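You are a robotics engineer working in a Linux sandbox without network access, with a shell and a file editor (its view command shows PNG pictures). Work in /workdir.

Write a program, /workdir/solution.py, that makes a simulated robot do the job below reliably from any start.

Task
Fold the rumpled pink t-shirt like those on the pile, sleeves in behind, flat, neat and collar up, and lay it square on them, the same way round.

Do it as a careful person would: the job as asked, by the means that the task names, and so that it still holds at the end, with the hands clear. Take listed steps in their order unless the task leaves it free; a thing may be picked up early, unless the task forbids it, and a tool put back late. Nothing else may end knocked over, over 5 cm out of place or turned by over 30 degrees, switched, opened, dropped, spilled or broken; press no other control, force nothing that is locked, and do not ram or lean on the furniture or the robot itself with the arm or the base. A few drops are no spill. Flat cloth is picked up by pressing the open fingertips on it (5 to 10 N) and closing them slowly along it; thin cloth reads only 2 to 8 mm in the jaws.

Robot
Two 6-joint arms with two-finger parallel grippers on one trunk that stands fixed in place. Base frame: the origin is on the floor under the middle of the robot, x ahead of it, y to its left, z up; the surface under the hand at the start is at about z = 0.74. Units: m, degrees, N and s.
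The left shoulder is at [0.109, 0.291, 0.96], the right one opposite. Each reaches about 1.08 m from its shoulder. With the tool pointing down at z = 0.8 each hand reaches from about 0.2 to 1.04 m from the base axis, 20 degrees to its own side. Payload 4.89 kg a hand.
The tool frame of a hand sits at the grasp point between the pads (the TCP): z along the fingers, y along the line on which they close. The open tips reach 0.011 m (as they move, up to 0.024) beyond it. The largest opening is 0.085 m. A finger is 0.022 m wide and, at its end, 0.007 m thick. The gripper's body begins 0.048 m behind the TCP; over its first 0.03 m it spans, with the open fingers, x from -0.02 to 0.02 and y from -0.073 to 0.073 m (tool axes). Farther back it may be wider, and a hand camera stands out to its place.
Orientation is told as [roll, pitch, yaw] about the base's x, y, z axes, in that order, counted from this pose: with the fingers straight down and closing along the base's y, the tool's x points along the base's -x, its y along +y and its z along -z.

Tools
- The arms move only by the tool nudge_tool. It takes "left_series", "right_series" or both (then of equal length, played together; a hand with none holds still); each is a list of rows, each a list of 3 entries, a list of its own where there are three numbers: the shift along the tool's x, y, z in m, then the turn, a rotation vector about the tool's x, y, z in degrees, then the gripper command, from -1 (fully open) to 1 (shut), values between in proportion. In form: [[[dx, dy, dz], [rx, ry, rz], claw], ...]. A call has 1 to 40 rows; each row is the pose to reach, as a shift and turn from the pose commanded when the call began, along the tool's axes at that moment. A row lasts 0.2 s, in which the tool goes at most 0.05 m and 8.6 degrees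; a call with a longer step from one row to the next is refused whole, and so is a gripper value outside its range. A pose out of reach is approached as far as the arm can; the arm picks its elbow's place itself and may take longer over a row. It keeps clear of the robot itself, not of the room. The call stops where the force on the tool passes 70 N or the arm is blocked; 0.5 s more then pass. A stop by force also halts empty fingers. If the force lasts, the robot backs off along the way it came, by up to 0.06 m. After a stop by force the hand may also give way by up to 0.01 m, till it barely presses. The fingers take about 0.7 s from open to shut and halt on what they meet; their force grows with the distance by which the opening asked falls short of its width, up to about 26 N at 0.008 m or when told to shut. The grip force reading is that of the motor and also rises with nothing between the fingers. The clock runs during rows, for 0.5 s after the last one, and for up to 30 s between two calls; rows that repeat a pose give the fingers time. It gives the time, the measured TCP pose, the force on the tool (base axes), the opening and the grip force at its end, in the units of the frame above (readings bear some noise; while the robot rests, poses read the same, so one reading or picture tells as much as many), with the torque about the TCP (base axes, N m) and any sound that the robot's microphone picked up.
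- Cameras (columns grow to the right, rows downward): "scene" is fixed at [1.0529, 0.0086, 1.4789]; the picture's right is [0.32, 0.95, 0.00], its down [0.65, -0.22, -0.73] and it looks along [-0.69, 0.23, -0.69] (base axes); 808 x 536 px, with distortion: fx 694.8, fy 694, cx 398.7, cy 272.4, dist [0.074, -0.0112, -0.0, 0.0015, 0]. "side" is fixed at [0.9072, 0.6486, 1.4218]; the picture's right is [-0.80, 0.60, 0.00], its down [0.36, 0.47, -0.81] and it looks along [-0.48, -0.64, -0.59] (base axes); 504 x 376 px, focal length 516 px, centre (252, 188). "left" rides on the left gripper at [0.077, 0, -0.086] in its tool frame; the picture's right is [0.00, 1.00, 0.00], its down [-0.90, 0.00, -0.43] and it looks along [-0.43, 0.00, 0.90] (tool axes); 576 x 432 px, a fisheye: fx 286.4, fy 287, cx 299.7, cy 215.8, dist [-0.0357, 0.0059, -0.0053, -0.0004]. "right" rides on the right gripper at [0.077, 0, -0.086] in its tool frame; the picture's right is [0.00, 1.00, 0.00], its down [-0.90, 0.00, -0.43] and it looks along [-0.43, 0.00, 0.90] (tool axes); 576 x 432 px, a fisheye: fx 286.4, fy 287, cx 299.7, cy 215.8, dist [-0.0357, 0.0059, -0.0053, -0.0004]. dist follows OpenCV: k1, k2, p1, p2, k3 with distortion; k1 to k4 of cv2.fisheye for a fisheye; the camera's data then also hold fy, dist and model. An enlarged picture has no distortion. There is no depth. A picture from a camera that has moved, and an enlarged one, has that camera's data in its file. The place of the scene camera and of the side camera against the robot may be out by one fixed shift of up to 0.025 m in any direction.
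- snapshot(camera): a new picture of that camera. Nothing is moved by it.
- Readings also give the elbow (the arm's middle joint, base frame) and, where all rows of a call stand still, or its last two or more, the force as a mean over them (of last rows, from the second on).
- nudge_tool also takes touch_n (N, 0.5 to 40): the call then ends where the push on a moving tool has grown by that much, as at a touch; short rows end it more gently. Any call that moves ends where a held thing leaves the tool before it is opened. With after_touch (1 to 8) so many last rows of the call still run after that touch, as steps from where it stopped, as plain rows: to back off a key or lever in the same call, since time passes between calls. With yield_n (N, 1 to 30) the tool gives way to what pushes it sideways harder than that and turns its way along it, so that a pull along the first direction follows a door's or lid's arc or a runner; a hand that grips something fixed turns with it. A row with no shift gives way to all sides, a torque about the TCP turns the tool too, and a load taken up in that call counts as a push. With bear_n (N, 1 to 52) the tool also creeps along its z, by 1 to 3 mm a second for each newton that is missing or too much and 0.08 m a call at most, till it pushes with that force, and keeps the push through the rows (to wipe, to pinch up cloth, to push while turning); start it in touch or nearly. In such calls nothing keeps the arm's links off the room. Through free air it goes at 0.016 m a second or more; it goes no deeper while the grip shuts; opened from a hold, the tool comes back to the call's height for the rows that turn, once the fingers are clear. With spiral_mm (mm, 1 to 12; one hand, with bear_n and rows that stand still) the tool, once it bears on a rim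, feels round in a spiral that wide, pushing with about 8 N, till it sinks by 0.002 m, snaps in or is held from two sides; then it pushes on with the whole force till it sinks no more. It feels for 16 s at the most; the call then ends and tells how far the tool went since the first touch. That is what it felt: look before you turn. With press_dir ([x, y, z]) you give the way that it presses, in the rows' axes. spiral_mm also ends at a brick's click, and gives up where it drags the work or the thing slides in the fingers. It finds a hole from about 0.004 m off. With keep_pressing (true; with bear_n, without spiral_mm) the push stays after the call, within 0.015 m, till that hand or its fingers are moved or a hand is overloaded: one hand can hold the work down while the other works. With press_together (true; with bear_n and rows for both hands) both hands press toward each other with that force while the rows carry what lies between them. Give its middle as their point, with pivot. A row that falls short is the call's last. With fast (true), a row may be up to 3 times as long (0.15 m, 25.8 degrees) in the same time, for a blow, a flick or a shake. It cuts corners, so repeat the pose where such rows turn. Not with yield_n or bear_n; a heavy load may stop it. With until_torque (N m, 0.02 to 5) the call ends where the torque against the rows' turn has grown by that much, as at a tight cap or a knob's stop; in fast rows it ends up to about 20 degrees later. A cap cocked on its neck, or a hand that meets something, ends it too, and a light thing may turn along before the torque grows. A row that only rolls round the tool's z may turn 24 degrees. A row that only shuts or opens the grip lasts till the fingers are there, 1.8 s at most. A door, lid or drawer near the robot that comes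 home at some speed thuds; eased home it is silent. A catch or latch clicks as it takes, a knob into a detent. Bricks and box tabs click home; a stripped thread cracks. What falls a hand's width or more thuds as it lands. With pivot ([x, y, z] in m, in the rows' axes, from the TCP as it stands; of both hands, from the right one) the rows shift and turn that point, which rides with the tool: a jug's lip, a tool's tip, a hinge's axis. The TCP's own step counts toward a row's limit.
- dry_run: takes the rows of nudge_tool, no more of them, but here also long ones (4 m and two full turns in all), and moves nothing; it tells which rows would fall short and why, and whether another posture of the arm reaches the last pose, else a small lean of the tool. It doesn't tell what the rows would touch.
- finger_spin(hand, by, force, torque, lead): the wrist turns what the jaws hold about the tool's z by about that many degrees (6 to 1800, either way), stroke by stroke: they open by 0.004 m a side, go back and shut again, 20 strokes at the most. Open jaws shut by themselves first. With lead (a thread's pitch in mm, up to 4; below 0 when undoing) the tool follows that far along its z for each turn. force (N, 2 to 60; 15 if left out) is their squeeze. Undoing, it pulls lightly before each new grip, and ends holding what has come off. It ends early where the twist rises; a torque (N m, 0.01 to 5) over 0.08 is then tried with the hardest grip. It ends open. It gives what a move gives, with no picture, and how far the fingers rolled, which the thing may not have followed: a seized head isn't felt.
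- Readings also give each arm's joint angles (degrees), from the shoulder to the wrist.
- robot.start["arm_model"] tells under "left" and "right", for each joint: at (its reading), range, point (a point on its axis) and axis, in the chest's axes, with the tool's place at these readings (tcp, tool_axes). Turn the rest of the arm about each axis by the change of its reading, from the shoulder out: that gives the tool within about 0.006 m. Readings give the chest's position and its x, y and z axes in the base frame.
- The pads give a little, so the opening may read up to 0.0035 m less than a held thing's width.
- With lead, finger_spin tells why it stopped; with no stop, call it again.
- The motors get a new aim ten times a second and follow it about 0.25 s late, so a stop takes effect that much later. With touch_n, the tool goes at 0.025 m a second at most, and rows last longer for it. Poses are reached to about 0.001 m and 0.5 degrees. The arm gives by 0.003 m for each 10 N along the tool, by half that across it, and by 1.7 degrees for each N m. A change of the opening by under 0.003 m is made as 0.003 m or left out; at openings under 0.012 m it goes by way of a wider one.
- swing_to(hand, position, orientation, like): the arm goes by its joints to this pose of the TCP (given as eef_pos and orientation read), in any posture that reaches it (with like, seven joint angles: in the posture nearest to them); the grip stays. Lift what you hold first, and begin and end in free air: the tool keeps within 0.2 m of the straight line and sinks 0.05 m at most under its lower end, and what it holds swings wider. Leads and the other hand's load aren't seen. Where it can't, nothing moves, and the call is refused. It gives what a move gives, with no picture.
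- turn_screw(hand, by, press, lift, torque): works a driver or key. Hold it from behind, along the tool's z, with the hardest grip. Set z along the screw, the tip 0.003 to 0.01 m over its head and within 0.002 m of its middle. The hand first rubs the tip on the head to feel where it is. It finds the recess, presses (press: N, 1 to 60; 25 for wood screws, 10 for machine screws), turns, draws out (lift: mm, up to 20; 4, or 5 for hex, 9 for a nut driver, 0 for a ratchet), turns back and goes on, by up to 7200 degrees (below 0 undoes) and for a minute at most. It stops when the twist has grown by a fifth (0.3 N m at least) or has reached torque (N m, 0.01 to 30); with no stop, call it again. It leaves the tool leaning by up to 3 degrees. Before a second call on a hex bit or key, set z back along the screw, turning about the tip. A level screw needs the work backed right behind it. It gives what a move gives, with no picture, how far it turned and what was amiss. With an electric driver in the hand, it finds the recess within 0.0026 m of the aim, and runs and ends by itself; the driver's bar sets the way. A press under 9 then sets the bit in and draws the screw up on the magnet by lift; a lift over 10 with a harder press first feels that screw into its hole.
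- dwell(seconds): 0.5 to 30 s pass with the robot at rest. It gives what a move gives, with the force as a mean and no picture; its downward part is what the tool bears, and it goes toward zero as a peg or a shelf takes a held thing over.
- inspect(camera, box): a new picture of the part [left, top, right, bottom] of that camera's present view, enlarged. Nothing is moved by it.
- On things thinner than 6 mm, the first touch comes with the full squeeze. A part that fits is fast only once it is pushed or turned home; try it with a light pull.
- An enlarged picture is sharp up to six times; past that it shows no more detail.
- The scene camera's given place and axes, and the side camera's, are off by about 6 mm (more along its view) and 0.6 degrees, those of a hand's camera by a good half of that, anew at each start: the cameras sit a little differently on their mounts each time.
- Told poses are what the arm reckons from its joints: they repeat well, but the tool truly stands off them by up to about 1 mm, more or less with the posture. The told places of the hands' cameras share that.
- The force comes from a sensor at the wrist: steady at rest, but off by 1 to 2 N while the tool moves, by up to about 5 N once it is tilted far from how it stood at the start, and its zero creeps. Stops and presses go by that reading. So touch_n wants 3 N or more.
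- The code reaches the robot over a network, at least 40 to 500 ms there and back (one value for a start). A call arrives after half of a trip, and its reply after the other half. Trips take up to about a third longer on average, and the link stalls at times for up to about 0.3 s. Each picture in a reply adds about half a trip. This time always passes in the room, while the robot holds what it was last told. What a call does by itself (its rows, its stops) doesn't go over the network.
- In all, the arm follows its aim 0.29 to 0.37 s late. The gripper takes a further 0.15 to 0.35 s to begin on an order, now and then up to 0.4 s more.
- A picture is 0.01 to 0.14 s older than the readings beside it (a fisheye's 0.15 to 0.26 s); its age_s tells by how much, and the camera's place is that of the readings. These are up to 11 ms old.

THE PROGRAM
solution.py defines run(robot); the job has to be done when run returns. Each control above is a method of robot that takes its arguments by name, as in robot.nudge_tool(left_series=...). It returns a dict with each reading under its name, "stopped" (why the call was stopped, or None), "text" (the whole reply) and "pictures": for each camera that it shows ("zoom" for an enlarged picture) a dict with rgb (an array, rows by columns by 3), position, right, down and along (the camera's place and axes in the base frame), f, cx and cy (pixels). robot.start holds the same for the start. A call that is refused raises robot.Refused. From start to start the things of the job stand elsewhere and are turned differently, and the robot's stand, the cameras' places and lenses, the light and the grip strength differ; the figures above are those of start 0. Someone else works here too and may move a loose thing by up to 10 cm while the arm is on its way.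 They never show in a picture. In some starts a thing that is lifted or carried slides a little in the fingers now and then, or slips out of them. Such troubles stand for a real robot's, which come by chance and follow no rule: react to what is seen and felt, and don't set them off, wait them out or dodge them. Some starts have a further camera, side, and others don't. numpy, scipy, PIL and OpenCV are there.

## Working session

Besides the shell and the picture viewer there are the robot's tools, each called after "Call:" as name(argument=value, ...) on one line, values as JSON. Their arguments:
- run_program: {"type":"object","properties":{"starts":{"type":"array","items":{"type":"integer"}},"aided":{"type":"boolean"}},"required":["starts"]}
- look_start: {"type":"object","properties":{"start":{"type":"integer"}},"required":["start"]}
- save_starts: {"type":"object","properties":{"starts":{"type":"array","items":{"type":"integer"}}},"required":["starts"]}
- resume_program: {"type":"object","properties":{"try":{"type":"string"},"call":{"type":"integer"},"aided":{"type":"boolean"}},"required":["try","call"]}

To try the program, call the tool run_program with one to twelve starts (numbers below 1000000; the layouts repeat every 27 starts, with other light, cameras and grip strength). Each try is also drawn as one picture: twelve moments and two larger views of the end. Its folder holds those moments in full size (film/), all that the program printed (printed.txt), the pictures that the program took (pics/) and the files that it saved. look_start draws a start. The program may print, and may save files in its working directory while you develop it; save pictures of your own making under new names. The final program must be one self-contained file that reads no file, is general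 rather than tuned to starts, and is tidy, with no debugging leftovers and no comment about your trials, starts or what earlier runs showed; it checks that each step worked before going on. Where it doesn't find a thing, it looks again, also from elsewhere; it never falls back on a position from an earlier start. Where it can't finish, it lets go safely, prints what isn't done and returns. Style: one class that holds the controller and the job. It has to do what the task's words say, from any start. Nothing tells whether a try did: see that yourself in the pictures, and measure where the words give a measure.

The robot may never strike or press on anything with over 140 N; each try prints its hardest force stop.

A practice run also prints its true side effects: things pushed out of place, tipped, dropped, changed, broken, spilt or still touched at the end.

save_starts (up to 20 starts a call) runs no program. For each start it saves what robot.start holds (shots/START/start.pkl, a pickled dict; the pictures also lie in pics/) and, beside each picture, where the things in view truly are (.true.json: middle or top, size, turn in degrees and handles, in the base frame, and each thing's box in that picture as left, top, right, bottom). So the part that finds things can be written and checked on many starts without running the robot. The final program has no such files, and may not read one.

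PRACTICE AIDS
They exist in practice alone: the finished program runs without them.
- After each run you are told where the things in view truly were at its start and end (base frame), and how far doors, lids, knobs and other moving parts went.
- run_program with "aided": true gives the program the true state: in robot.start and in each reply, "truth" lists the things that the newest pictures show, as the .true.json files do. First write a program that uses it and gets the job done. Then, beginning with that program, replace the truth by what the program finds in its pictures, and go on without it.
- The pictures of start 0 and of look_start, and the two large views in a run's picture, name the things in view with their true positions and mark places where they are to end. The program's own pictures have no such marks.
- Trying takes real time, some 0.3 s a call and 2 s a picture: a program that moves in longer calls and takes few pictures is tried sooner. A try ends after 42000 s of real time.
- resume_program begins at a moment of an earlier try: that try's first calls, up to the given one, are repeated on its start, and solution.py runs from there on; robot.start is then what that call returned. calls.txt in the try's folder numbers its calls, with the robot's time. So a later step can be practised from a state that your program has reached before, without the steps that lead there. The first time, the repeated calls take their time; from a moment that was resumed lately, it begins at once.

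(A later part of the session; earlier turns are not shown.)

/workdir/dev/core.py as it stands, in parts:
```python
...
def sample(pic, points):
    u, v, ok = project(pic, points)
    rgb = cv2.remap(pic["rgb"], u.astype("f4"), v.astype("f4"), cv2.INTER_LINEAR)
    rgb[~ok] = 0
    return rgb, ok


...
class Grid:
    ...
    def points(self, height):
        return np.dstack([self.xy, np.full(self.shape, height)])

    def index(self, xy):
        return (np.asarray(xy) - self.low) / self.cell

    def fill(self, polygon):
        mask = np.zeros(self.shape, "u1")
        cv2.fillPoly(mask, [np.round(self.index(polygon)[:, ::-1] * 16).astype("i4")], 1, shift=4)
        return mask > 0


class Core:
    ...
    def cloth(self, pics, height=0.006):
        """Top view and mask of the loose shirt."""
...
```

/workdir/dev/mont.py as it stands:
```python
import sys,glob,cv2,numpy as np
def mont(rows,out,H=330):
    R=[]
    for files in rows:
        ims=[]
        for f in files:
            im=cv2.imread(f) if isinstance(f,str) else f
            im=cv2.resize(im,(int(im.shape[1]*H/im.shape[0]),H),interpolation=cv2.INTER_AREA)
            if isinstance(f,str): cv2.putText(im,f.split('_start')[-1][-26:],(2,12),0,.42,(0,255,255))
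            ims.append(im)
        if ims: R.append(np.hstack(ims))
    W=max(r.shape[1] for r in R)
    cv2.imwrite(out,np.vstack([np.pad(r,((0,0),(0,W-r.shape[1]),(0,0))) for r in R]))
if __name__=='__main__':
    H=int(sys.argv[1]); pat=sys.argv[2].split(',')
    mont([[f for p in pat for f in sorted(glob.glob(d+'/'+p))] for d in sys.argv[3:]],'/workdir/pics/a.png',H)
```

View /workdir/pics/a.png

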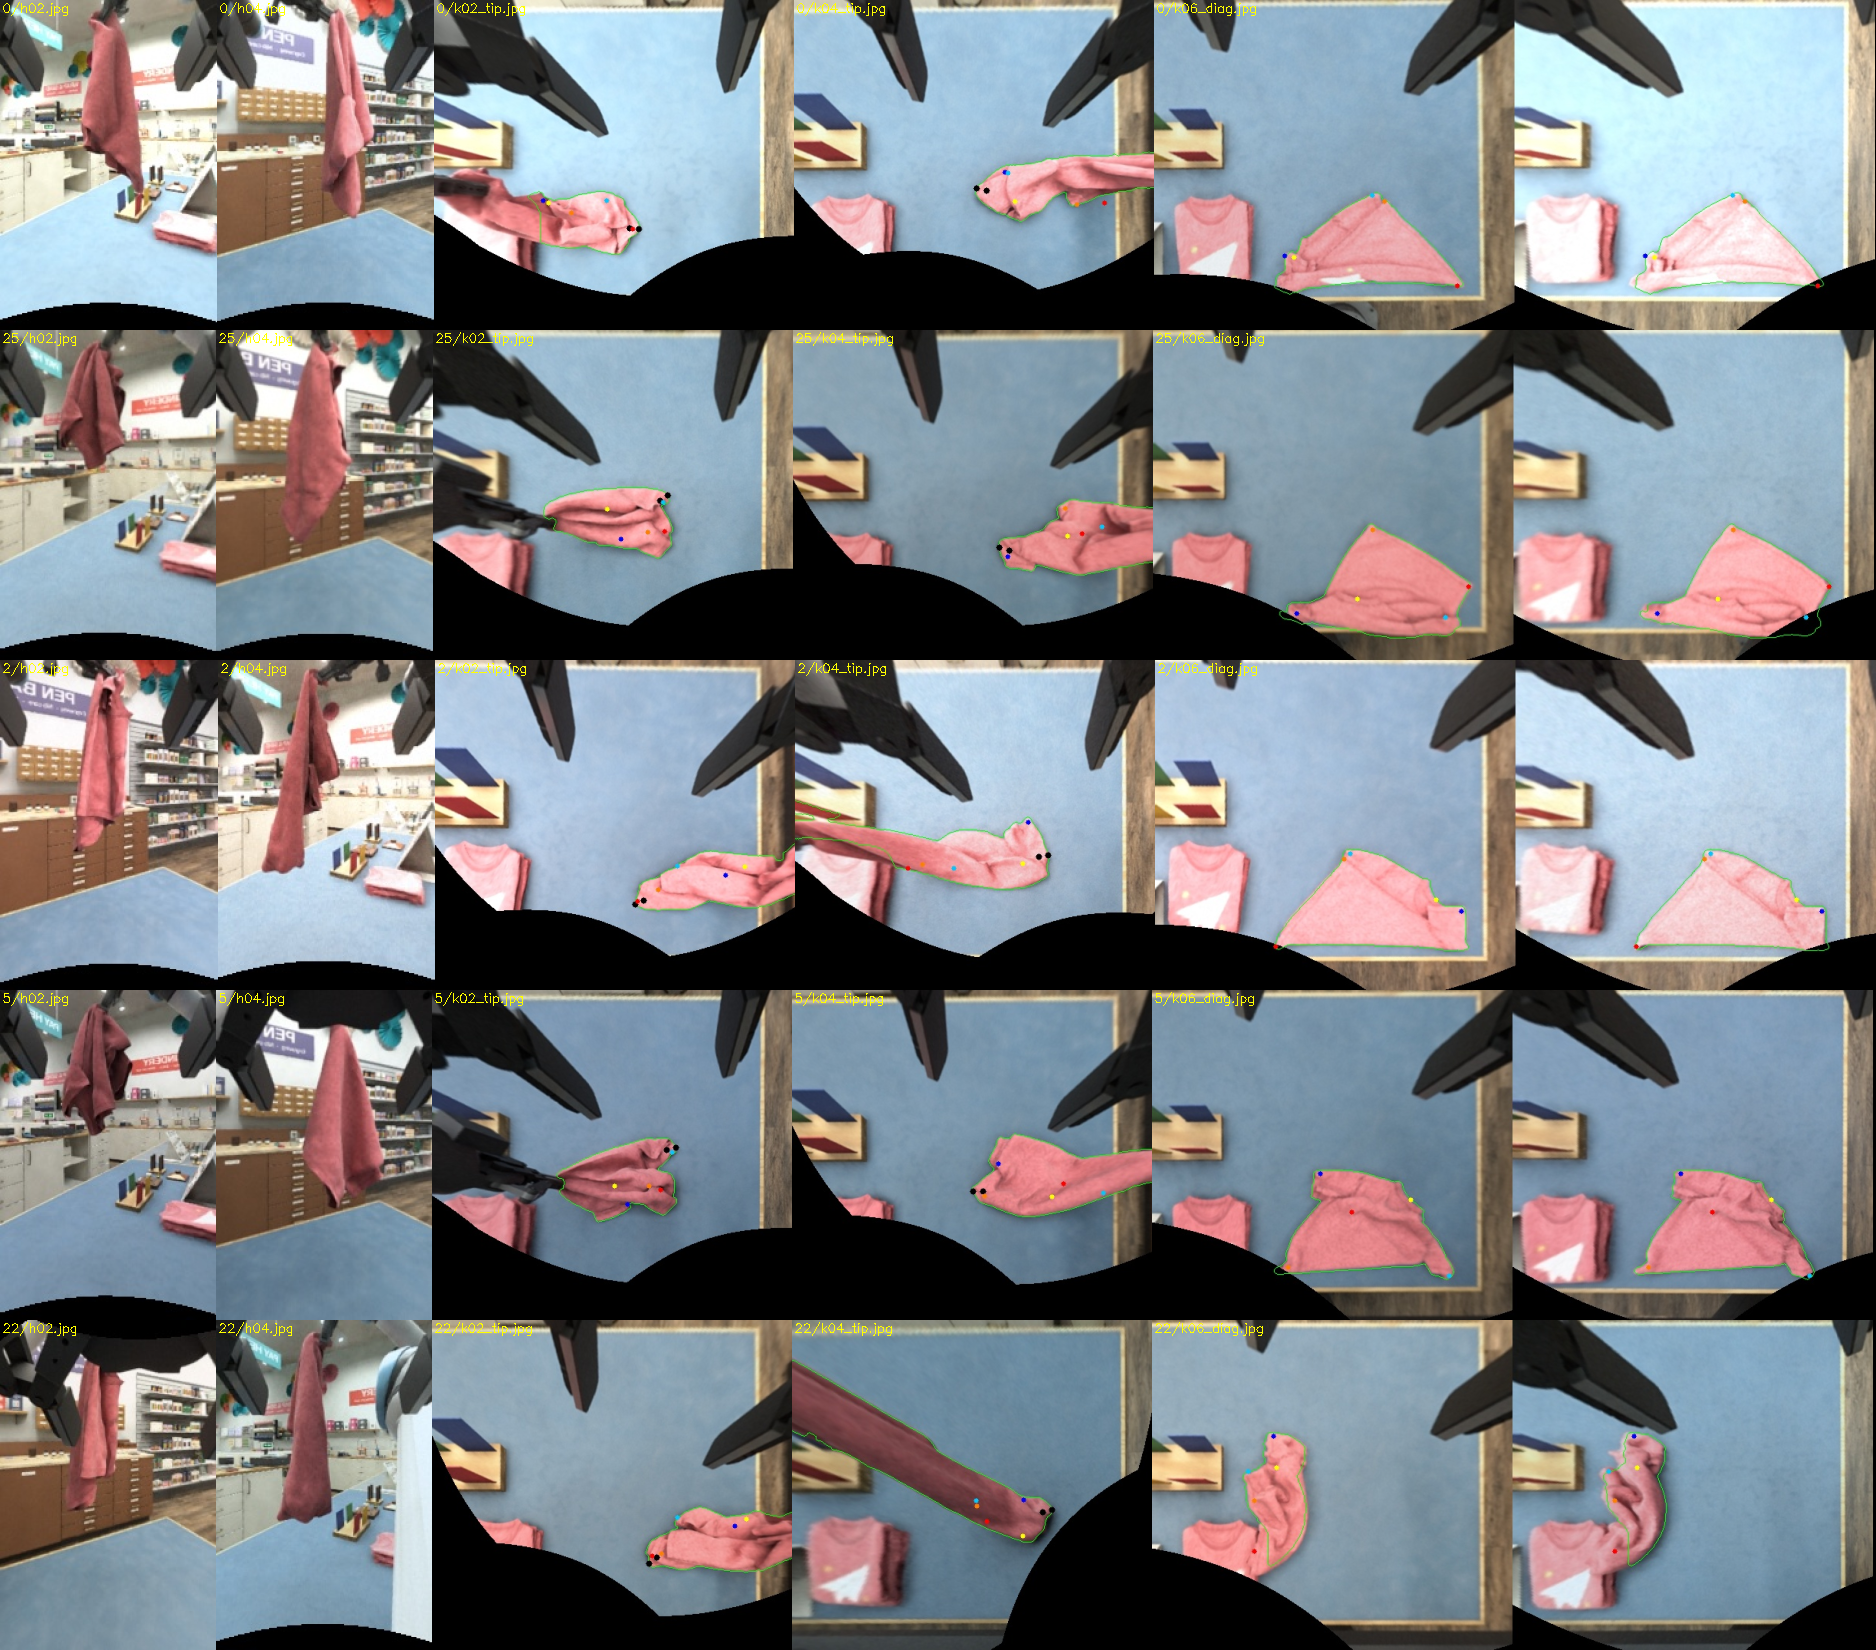

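```bash
cd /workdir; cat > dev/hi.py <<'E'
import sys,pickle; sys.path.insert(0,'/workdir/dev')
from core import *
from mont import mont
def hi(f,i=0,lo=(-0.05,-0.03),hi_=(0.5,0.62),cell=0.001,z=0.008):
    d=pickle.load(open(f,'rb')); g=Grid(lo,hi_,cell)
    im=sample(d['pics'][i],g.points(z))[0]
    if d.get('keys') is not None:
        for k,c in zip(d['keys'],[(255,0,0),(255,128,0),(0,0,255),(0,200,255),(255,255,0)]): cv2.circle(im,tuple(int(c) for c in g.index(k[:2])[::-1]),3,c,-1)
    return np.ascontiguousarray(im[::-1,::-1,::-1])
if __name__=='__main__':
    ims=[hi(f,0,hi_=(0.4,0.62)) for f in sys.argv[1:]]
    mont([ims[:2],ims[2:]],'/workdir/pics/a.png',520)
E
python3 dev/hi.py runs/004_start{0,25,2,5}/k06_diag.pkl; grep -h SHORT runs/004_start*/printed.txt | cut -c1-200; grep -B1 SHORT runs/004_start22/printed.txt | cut -c1-130 | grep -v SHORT
```

```text
   SHORT 0.074 ["left hand out of reach, approached as far as the arm can: row 9 (row 9: the arm would meet the robot's body; short by 0.034 m and 10.0 degrees)", "left joints allow a turn about the t
   SHORT 0.272 ["right hand out of reach, approached as far as the arm can: row 6 (row 6: the arm would meet the robot's body; short by 0.031 m and 7.0 degrees)", "left joints allow a turn about the t
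   SHORT 0.404 ["right hand out of reach, approached as far as the arm can: row 1 (row 1: the arm would meet the robot's body; short by 0.067 m and 12.0 degrees)", "right joints allow a turn about the
   SHORT 0.459 ["right hand out of reach, approached as far as the arm can: row 1 (row 1: the arm would meet the robot's body; short by 0.039 m and 0.0 degrees)", "right joints allow a turn about the 
   SHORT 0.457 ["right hand out of reach, approached as far as the arm can: row 1 (row 1: the arm would meet the robot's body; short by 0.042 m and 0.0 degrees)", "right joints allow a turn about the 
   SHORT 0.243 ["right hand out of reach, approached as far as the arm can: row 11 (row 11: the arm would meet the robot's body; short by 0.031 m and 4.0 degrees)", "left joints allow a turn about the
   SHORT 0.033 ["left hand out of reach, approached as far as the arm can: row 9 (row 9: the arm would meet the robot's body; short by 0.033 m and 7.0 degrees)", "left joints allow a turn about the to
hang      t=34.8 real=344 | l [0.154, 0.566, 0.456] F[-0.5, -0.7, 1.7] w0.0853 g0 | r [0.244, 0.338, 0.613] F[-0.2, 0.3, -0.8] w0.
--
lay       t=64.7 real=1112 | l [0.26, 0.348, 0.368] F[-0.5, 0.2, -1.2] w0.0065 g24 | r [0.133, 0.025, 0.421] F[0.0, -0.6, -0.9] w0
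--
above     t=67.1 real=1202 | l [0.26, 0.348, 0.368] F[-0.8, 0.0, -0.8] w0.0065 g24 | r [0.133, 0.025, 0.421] F[-0.1, -0.8, -0.9] w
down      t=69.0 real=1291 | l [0.26, 0.348, 0.368] F[-0.2, 0.1, -0.9] w0.0065 g24 | r [0.133, 0.027, 0.42] F[0.2, -0.5, -0.8] w0.
close     t=70.8 real=1341 | l [0.26, 0.348, 0.368] F[-0.6, 0.3, -0.8] w0.0065 g24 | r [0.133, 0.026, 0.42] F[0.0, -0.8, -1.0] w0.
--
laydown   t=85.2 real=1735 | l [0.194, 0.564, 0.19] F[0.0, 0.4, 0.0] w0.0065 g24 | r [0.216, 0.008, 0.213] F[-0.1, -0.6, 1.0] w0.0
```

View /workdir/pics/a.png

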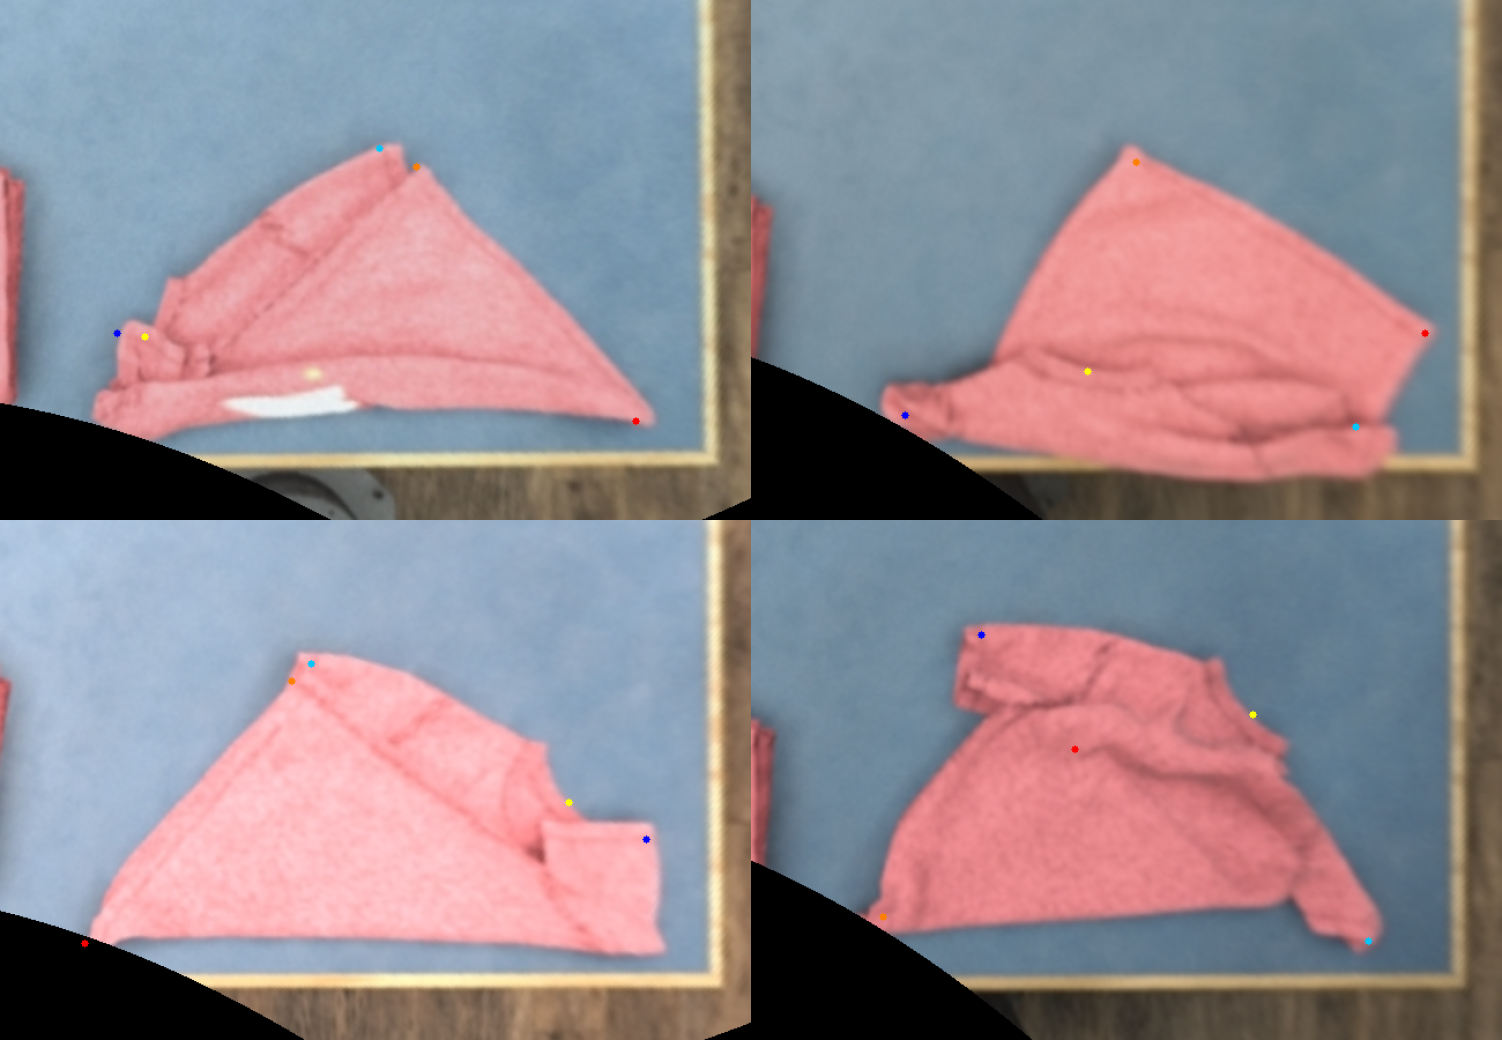

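View /workdir/runs/004_start22/film.png

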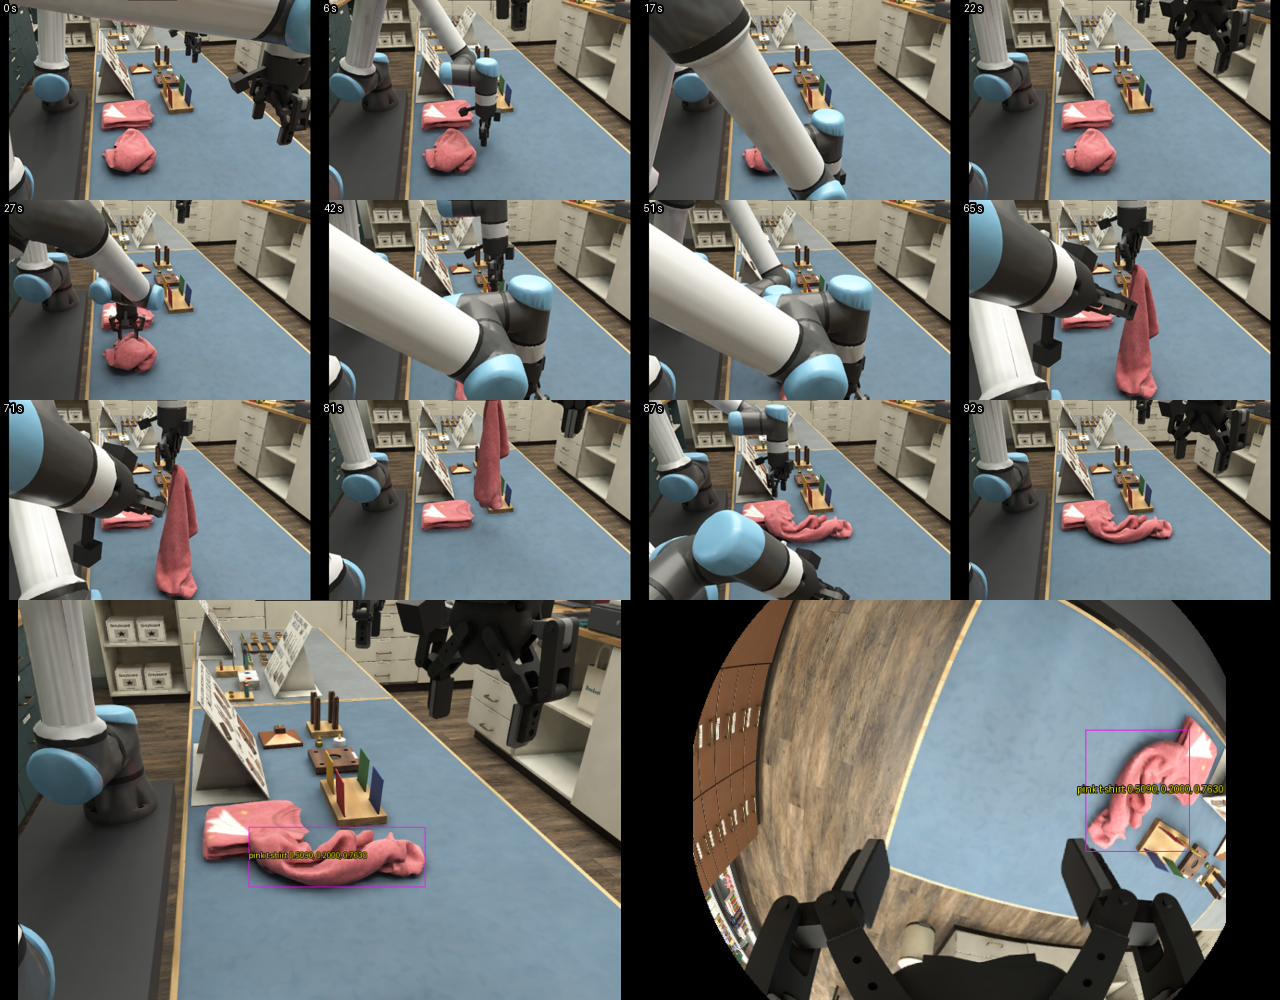

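```bash
cd /workdir; cat > dev/fit.py <<'E'

# Half of a t-shirt's pattern: across from its middle, up from its hem.
HEM, ARMPIT, CUFF, TIP, SHOULDER, COLLAR, NECK = np.array(
    [[0.147, 0.0], [0.147, 0.255], [0.188, 0.222], [0.245, 0.297], [0.142, 0.378], [0.052, 0.425], [0.0, 0.412]])
MIRROR = np.array([-1.0, 1.0])
MIDDLE = np.array([0.0, 0.22])


def whole(half):
    half = np.array(half)
    return np.vstack([half, (half * MIRROR)[::-1]])


def resample(ring, count):
    ring = np.vstack([ring, ring[:1]])
    s = np.r_[0, np.cumsum(np.linalg.norm(np.diff(ring, axis=0), axis=1))]
    t = np.linspace(0, s[-1], count, endpoint=False)
    return np.c_[np.interp(t, s, ring[:, 0]), np.interp(t, s, ring[:, 1])]


def contour(grid, mask):
    ring = max(cv2.findContours(mask.astype("u1"), cv2.RETR_EXTERNAL, cv2.CHAIN_APPROX_NONE)[0], key=len)
    return grid.low + grid.cell * ring[:, 0, ::-1]


def cplx(p):
    p = np.asarray(p, float)
    return p[..., 0] + 1j * p[..., 1]


def flat(z):
    return np.stack([np.real(z), np.imag(z)], -1)


def lookup(grid, field, z):
    i = np.clip(((z.real - grid.low[0]) / grid.cell + 0.5).astype("i4"), 0, grid.shape[0] - 1)
    j = np.clip(((z.imag - grid.low[1]) / grid.cell + 0.5).astype("i4"), 0, grid.shape[1] - 1)
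    return field[i, j]


def outside(grid, mask):
    return (ndimage.distance_transform_edt(~mask) * grid.cell).astype("f4")


class Pattern:
    """Explains an outline on the table as the shirt's pattern, folded along up to two lines.

    A lay is a row (x, y, turn, then a normal's angle and an offset for each fold line); points are complex numbers.
    """

    def __init__(self):
        self.grid = g = Grid([-0.6, -0.4], [0.6, 0.8], 0.003)
        self.ring = whole([HEM, ARMPIT, CUFF, TIP, SHOULDER, COLLAR, NECK])
        body = whole([HEM, ARMPIT, SHOULDER, COLLAR, NECK])
        self.cloth = g.fill(self.ring)
        armhole = np.linalg.norm(np.stack([abs(g.xy[..., 0]), g.xy[..., 1]], -1) - (ARMPIT + SHOULDER) / 2, axis=-1)
        self.off_cloth = outside(g, self.cloth)
        self.off = np.minimum(self.off_cloth, 0.008 + np.maximum(armhole - 0.125, 0)).astype("f4")
        sleeve = resample(np.array([ARMPIT, CUFF, TIP, SHOULDER]), 14)[1:-4]
        self.points = cplx(np.vstack([resample(body, 70), sleeve, sleeve * MIRROR])).astype("c8")
        self.weights = np.r_[np.ones(70), np.full(2 * len(sleeve), 0.35)].astype("f4")

    @staticmethod
    def creases(lays):
        for k in range(3, lays.shape[1], 2):
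            yield np.exp(1j * lays[:, k:k + 1]).astype("c8"), lays[:, k + 1:k + 2].astype("f4")

    def forward(self, lays, z):
        z = (z - cplx(MIDDLE)).astype("c8")[None]
        for n, d in self.creases(lays):
            z = z - 2 * n * np.maximum((z * n.conj()).real - d, 0)
        return z * np.exp(1j * lays[:, 2:3]).astype("c8") + cplx(lays[:, :2]).astype("c8")[:, None]

    def backward(self, lays, z):
        """The pattern points that lie at z, layer by layer, each with how far z is beyond the folds."""
        z = (z.astype("c8")[None] - cplx(lays[:, :2]).astype("c8")[:, None]) * np.exp(-1j * lays[:, 2:3]).astype("c8")
        layers = [(z, np.float32(0))]
        for n, d in list(self.creases(lays))[::-1]:
            unfolded = []
            for z, beyond in layers:
                s = (z * n.conj()).real - d
                beyond = np.maximum(beyond, s)
                unfolded += [(z, beyond), (z - 2 * n * s, beyond)]
            layers = unfolded
        return [(z + np.complex64(cplx(MIDDLE)), beyond) for z, beyond in layers]

    def misfit(self, lays, grid, off_mask, rim):
        over = np.minimum(lookup(grid, off_mask, self.forward(lays, self.points)), 0.05)
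        bare = np.min([np.maximum(lookup(self.grid, self.off, z), b) for z, b in self.backward(lays, rim)], 0)
        bare = np.minimum(bare, 0.05)
        return np.sqrt((over * over) @ self.weights / self.weights.sum() + 2 * (bare * bare).mean(1))

    def fit(self, grid, mask, folds, seeds=6000, keep=48):
        """The best lays with so many folds, and their misfits."""
        rng = np.random.default_rng(folds)
        off_mask = outside(grid, mask)
        rim = cplx(resample(contour(grid, mask), 90))
        lays = np.zeros((seeds, 3 + 2 * folds))
        lays[:, 2] = rng.uniform(0, 2 * np.pi, seeds)
        lays[:, 3::2] = rng.uniform(0, 2 * np.pi, (seeds, folds))
        lays[:, 4::2] = rng.uniform(0, 0.2, (seeds, folds))
        z = flat(self.forward(lays, self.points))
        edge = flat(rim)
        lays[:, :2] = (edge.max(0) + edge.min(0)) / 2 - (z.max(1) + z.min(1)) / 2
        cost = self.misfit(lays, grid, off_mask, rim)
        scale = np.array([0.01, 0.01, 0.07] + [0.1, 0.012] * folds)
        for count, rounds, tries, step in ((6 * keep, 8, 10, 1.3), (keep, 10, 24, 0.7), (keep // 4, 14, 40, 0.3)):
            best = np.argsort(cost)[:count]
            lays, cost = lays[best], cost[best]
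            for _ in range(rounds):
                near = lays[:, None] + step * scale * rng.normal(size=(count, tries, len(scale))) * rng.uniform(0.1, 1, (count, tries, 1))
                c = self.misfit(near.reshape(-1, len(scale)), grid, off_mask, rim).reshape(count, tries)
                i, j = np.arange(count), c.argmin(1)
                better = c[i, j] < cost
                lays[better], cost[better] = near[i, j][better], c[i, j][better]
        best = np.argsort(cost)
        return lays[best], cost[best]
E
cat > dev/t3.py <<'E'
import sys,pickle,time; sys.path.insert(0,'/workdir/dev')
from mont import mont
exec(open('/workdir/dev/core.py').read()); exec(open('/workdir/dev/fit.py').read())
P=Pattern()
KEYS=cplx([HEM-[0.005,-0.005],(HEM-[0.005,-0.005])*MIRROR,TIP-[0.012,0],(TIP-[0.012,0])*MIRROR,NECK])
def load(f):
    d=pickle.load(open(f,'rb')); c=Core.__new__(Core); c.grid=Grid([-0.08,-0.08],[0.78,0.86],0.002); c.pile_outline=d['pile']
    m,rgbs=c.cloth(d['pics']); return d,c,m,rgbs
def kerr(lay,keys):
    k=flat(P.forward(lay[None],KEYS)[0]); t=keys[:,:2]
    return min((np.linalg.norm(k[o]-t,axis=1) for o in ([0,1,2,3,4],[1,0,3,2,4])),key=lambda e:e.sum())
def draw(c,rgb,lay,txt,keys=None):
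    im=rgb.copy(); z=flat(P.forward(lay[None],cplx(resample(P.ring,300)))[0])
    for p in z: im[tuple(np.clip(np.round(c.grid.index(p)).astype(int),0,np.array(c.grid.shape)-1))]=(0,0,0)
    if keys is not None:
        for k,col in zip(keys,[(255,0,0),(255,128,0),(0,0,255),(0,200,255),(255,255,0)]): cv2.circle(im,tuple(int(v) for v in c.grid.index(k[:2])[::-1]),3,col,-1)
    im=np.ascontiguousarray(im[10:340,20:370][::-1,::-1,::-1]); cv2.putText(im,txt,(2,12),0,.42,(0,255,255)); return im
if __name__=='__main__':
    rows=[]
    for f in sys.argv[1:]:
        d,c,m,rgbs=load(f); row=[]
        for K in (0,1,2):
            t=time.time(); lays,cost=P.fit(c.grid,m,K,seeds=[600,6000,12000][K])
            print(f,K,'%.1fs'%(time.time()-t),np.round(cost[:12:3]*1000,1),np.round(kerr(lays[0],d['keys'])*100,1),'area %.3f'%(m.sum()*4e-6))
            row.append(draw(c,rgbs[0],lays[0],'%s K%d %.1f'%(f.split('start')[1],K,cost[0]*1000),d['keys']))
        rows.append(row)
    mont(rows,'/workdir/pics/a.png',330)
E
python3 dev/t3.py runs/004_start{0,25,2,5}/k06_diag.pkl
```

```text
runs/004_start0/k06_diag.pkl 0 0.2s [33.6 33.6 33.6 33.6] [26.  31.7 17.4  9.9 10.3] area 0.070
runs/004_start0/k06_diag.pkl 1 0.6s [5.8 5.8 5.9 5.9] [26.9 29.8  0.3  3.6  2.9] area 0.070
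runs/004_start0/k06_diag.pkl 2 1.2s [4.3 4.6 5.5 5.8] [ 1.7  0.9 30.4 27.   3.1] area 0.070
runs/004_start25/k06_diag.pkl 0 0.2s [31.7 31.7 31.7 31.7] [49.1 44.8 28.  10.8 23.5] area 0.083
runs/004_start25/k06_diag.pkl 1 0.5s [7.2 7.2 7.3 7.3] [31.3 26.1  2.9  5.1  6.5] area 0.083
runs/004_start25/k06_diag.pkl 2 1.0s [6.4 6.7 7.2 7.2] [31.4 26.   3.4  4.6  7.4] area 0.083
runs/004_start2/k06_diag.pkl 0 0.2s [31.9 31.9 31.9 31.9] [27.9 30.9 13.2  9.6 10.1] area 0.082
runs/004_start2/k06_diag.pkl 1 0.5s [5.2 5.2 5.3 5.3] [28.9 28.3  2.4  1.1  0.3] area 0.082
runs/004_start2/k06_diag.pkl 2 1.2s [5.  5.2 5.3 5.3] [27.7 27.3  2.8  1.6  0.6] area 0.082
runs/004_start5/k06_diag.pkl 0 0.2s [31.3 31.3 31.3 31.3] [28.1 25.7  3.6  1.3  3.2] area 0.081
runs/004_start5/k06_diag.pkl 1 0.5s [9.4 9.5 9.5 9.6] [15.2 45.  13.9 31.  30.9] area 0.081
runs/004_start5/k06_diag.pkl 2 1.1s [5.7 6.  6.7 7.1] [18.5 27.2  8.4  3.3  7.8] area 0.081
```

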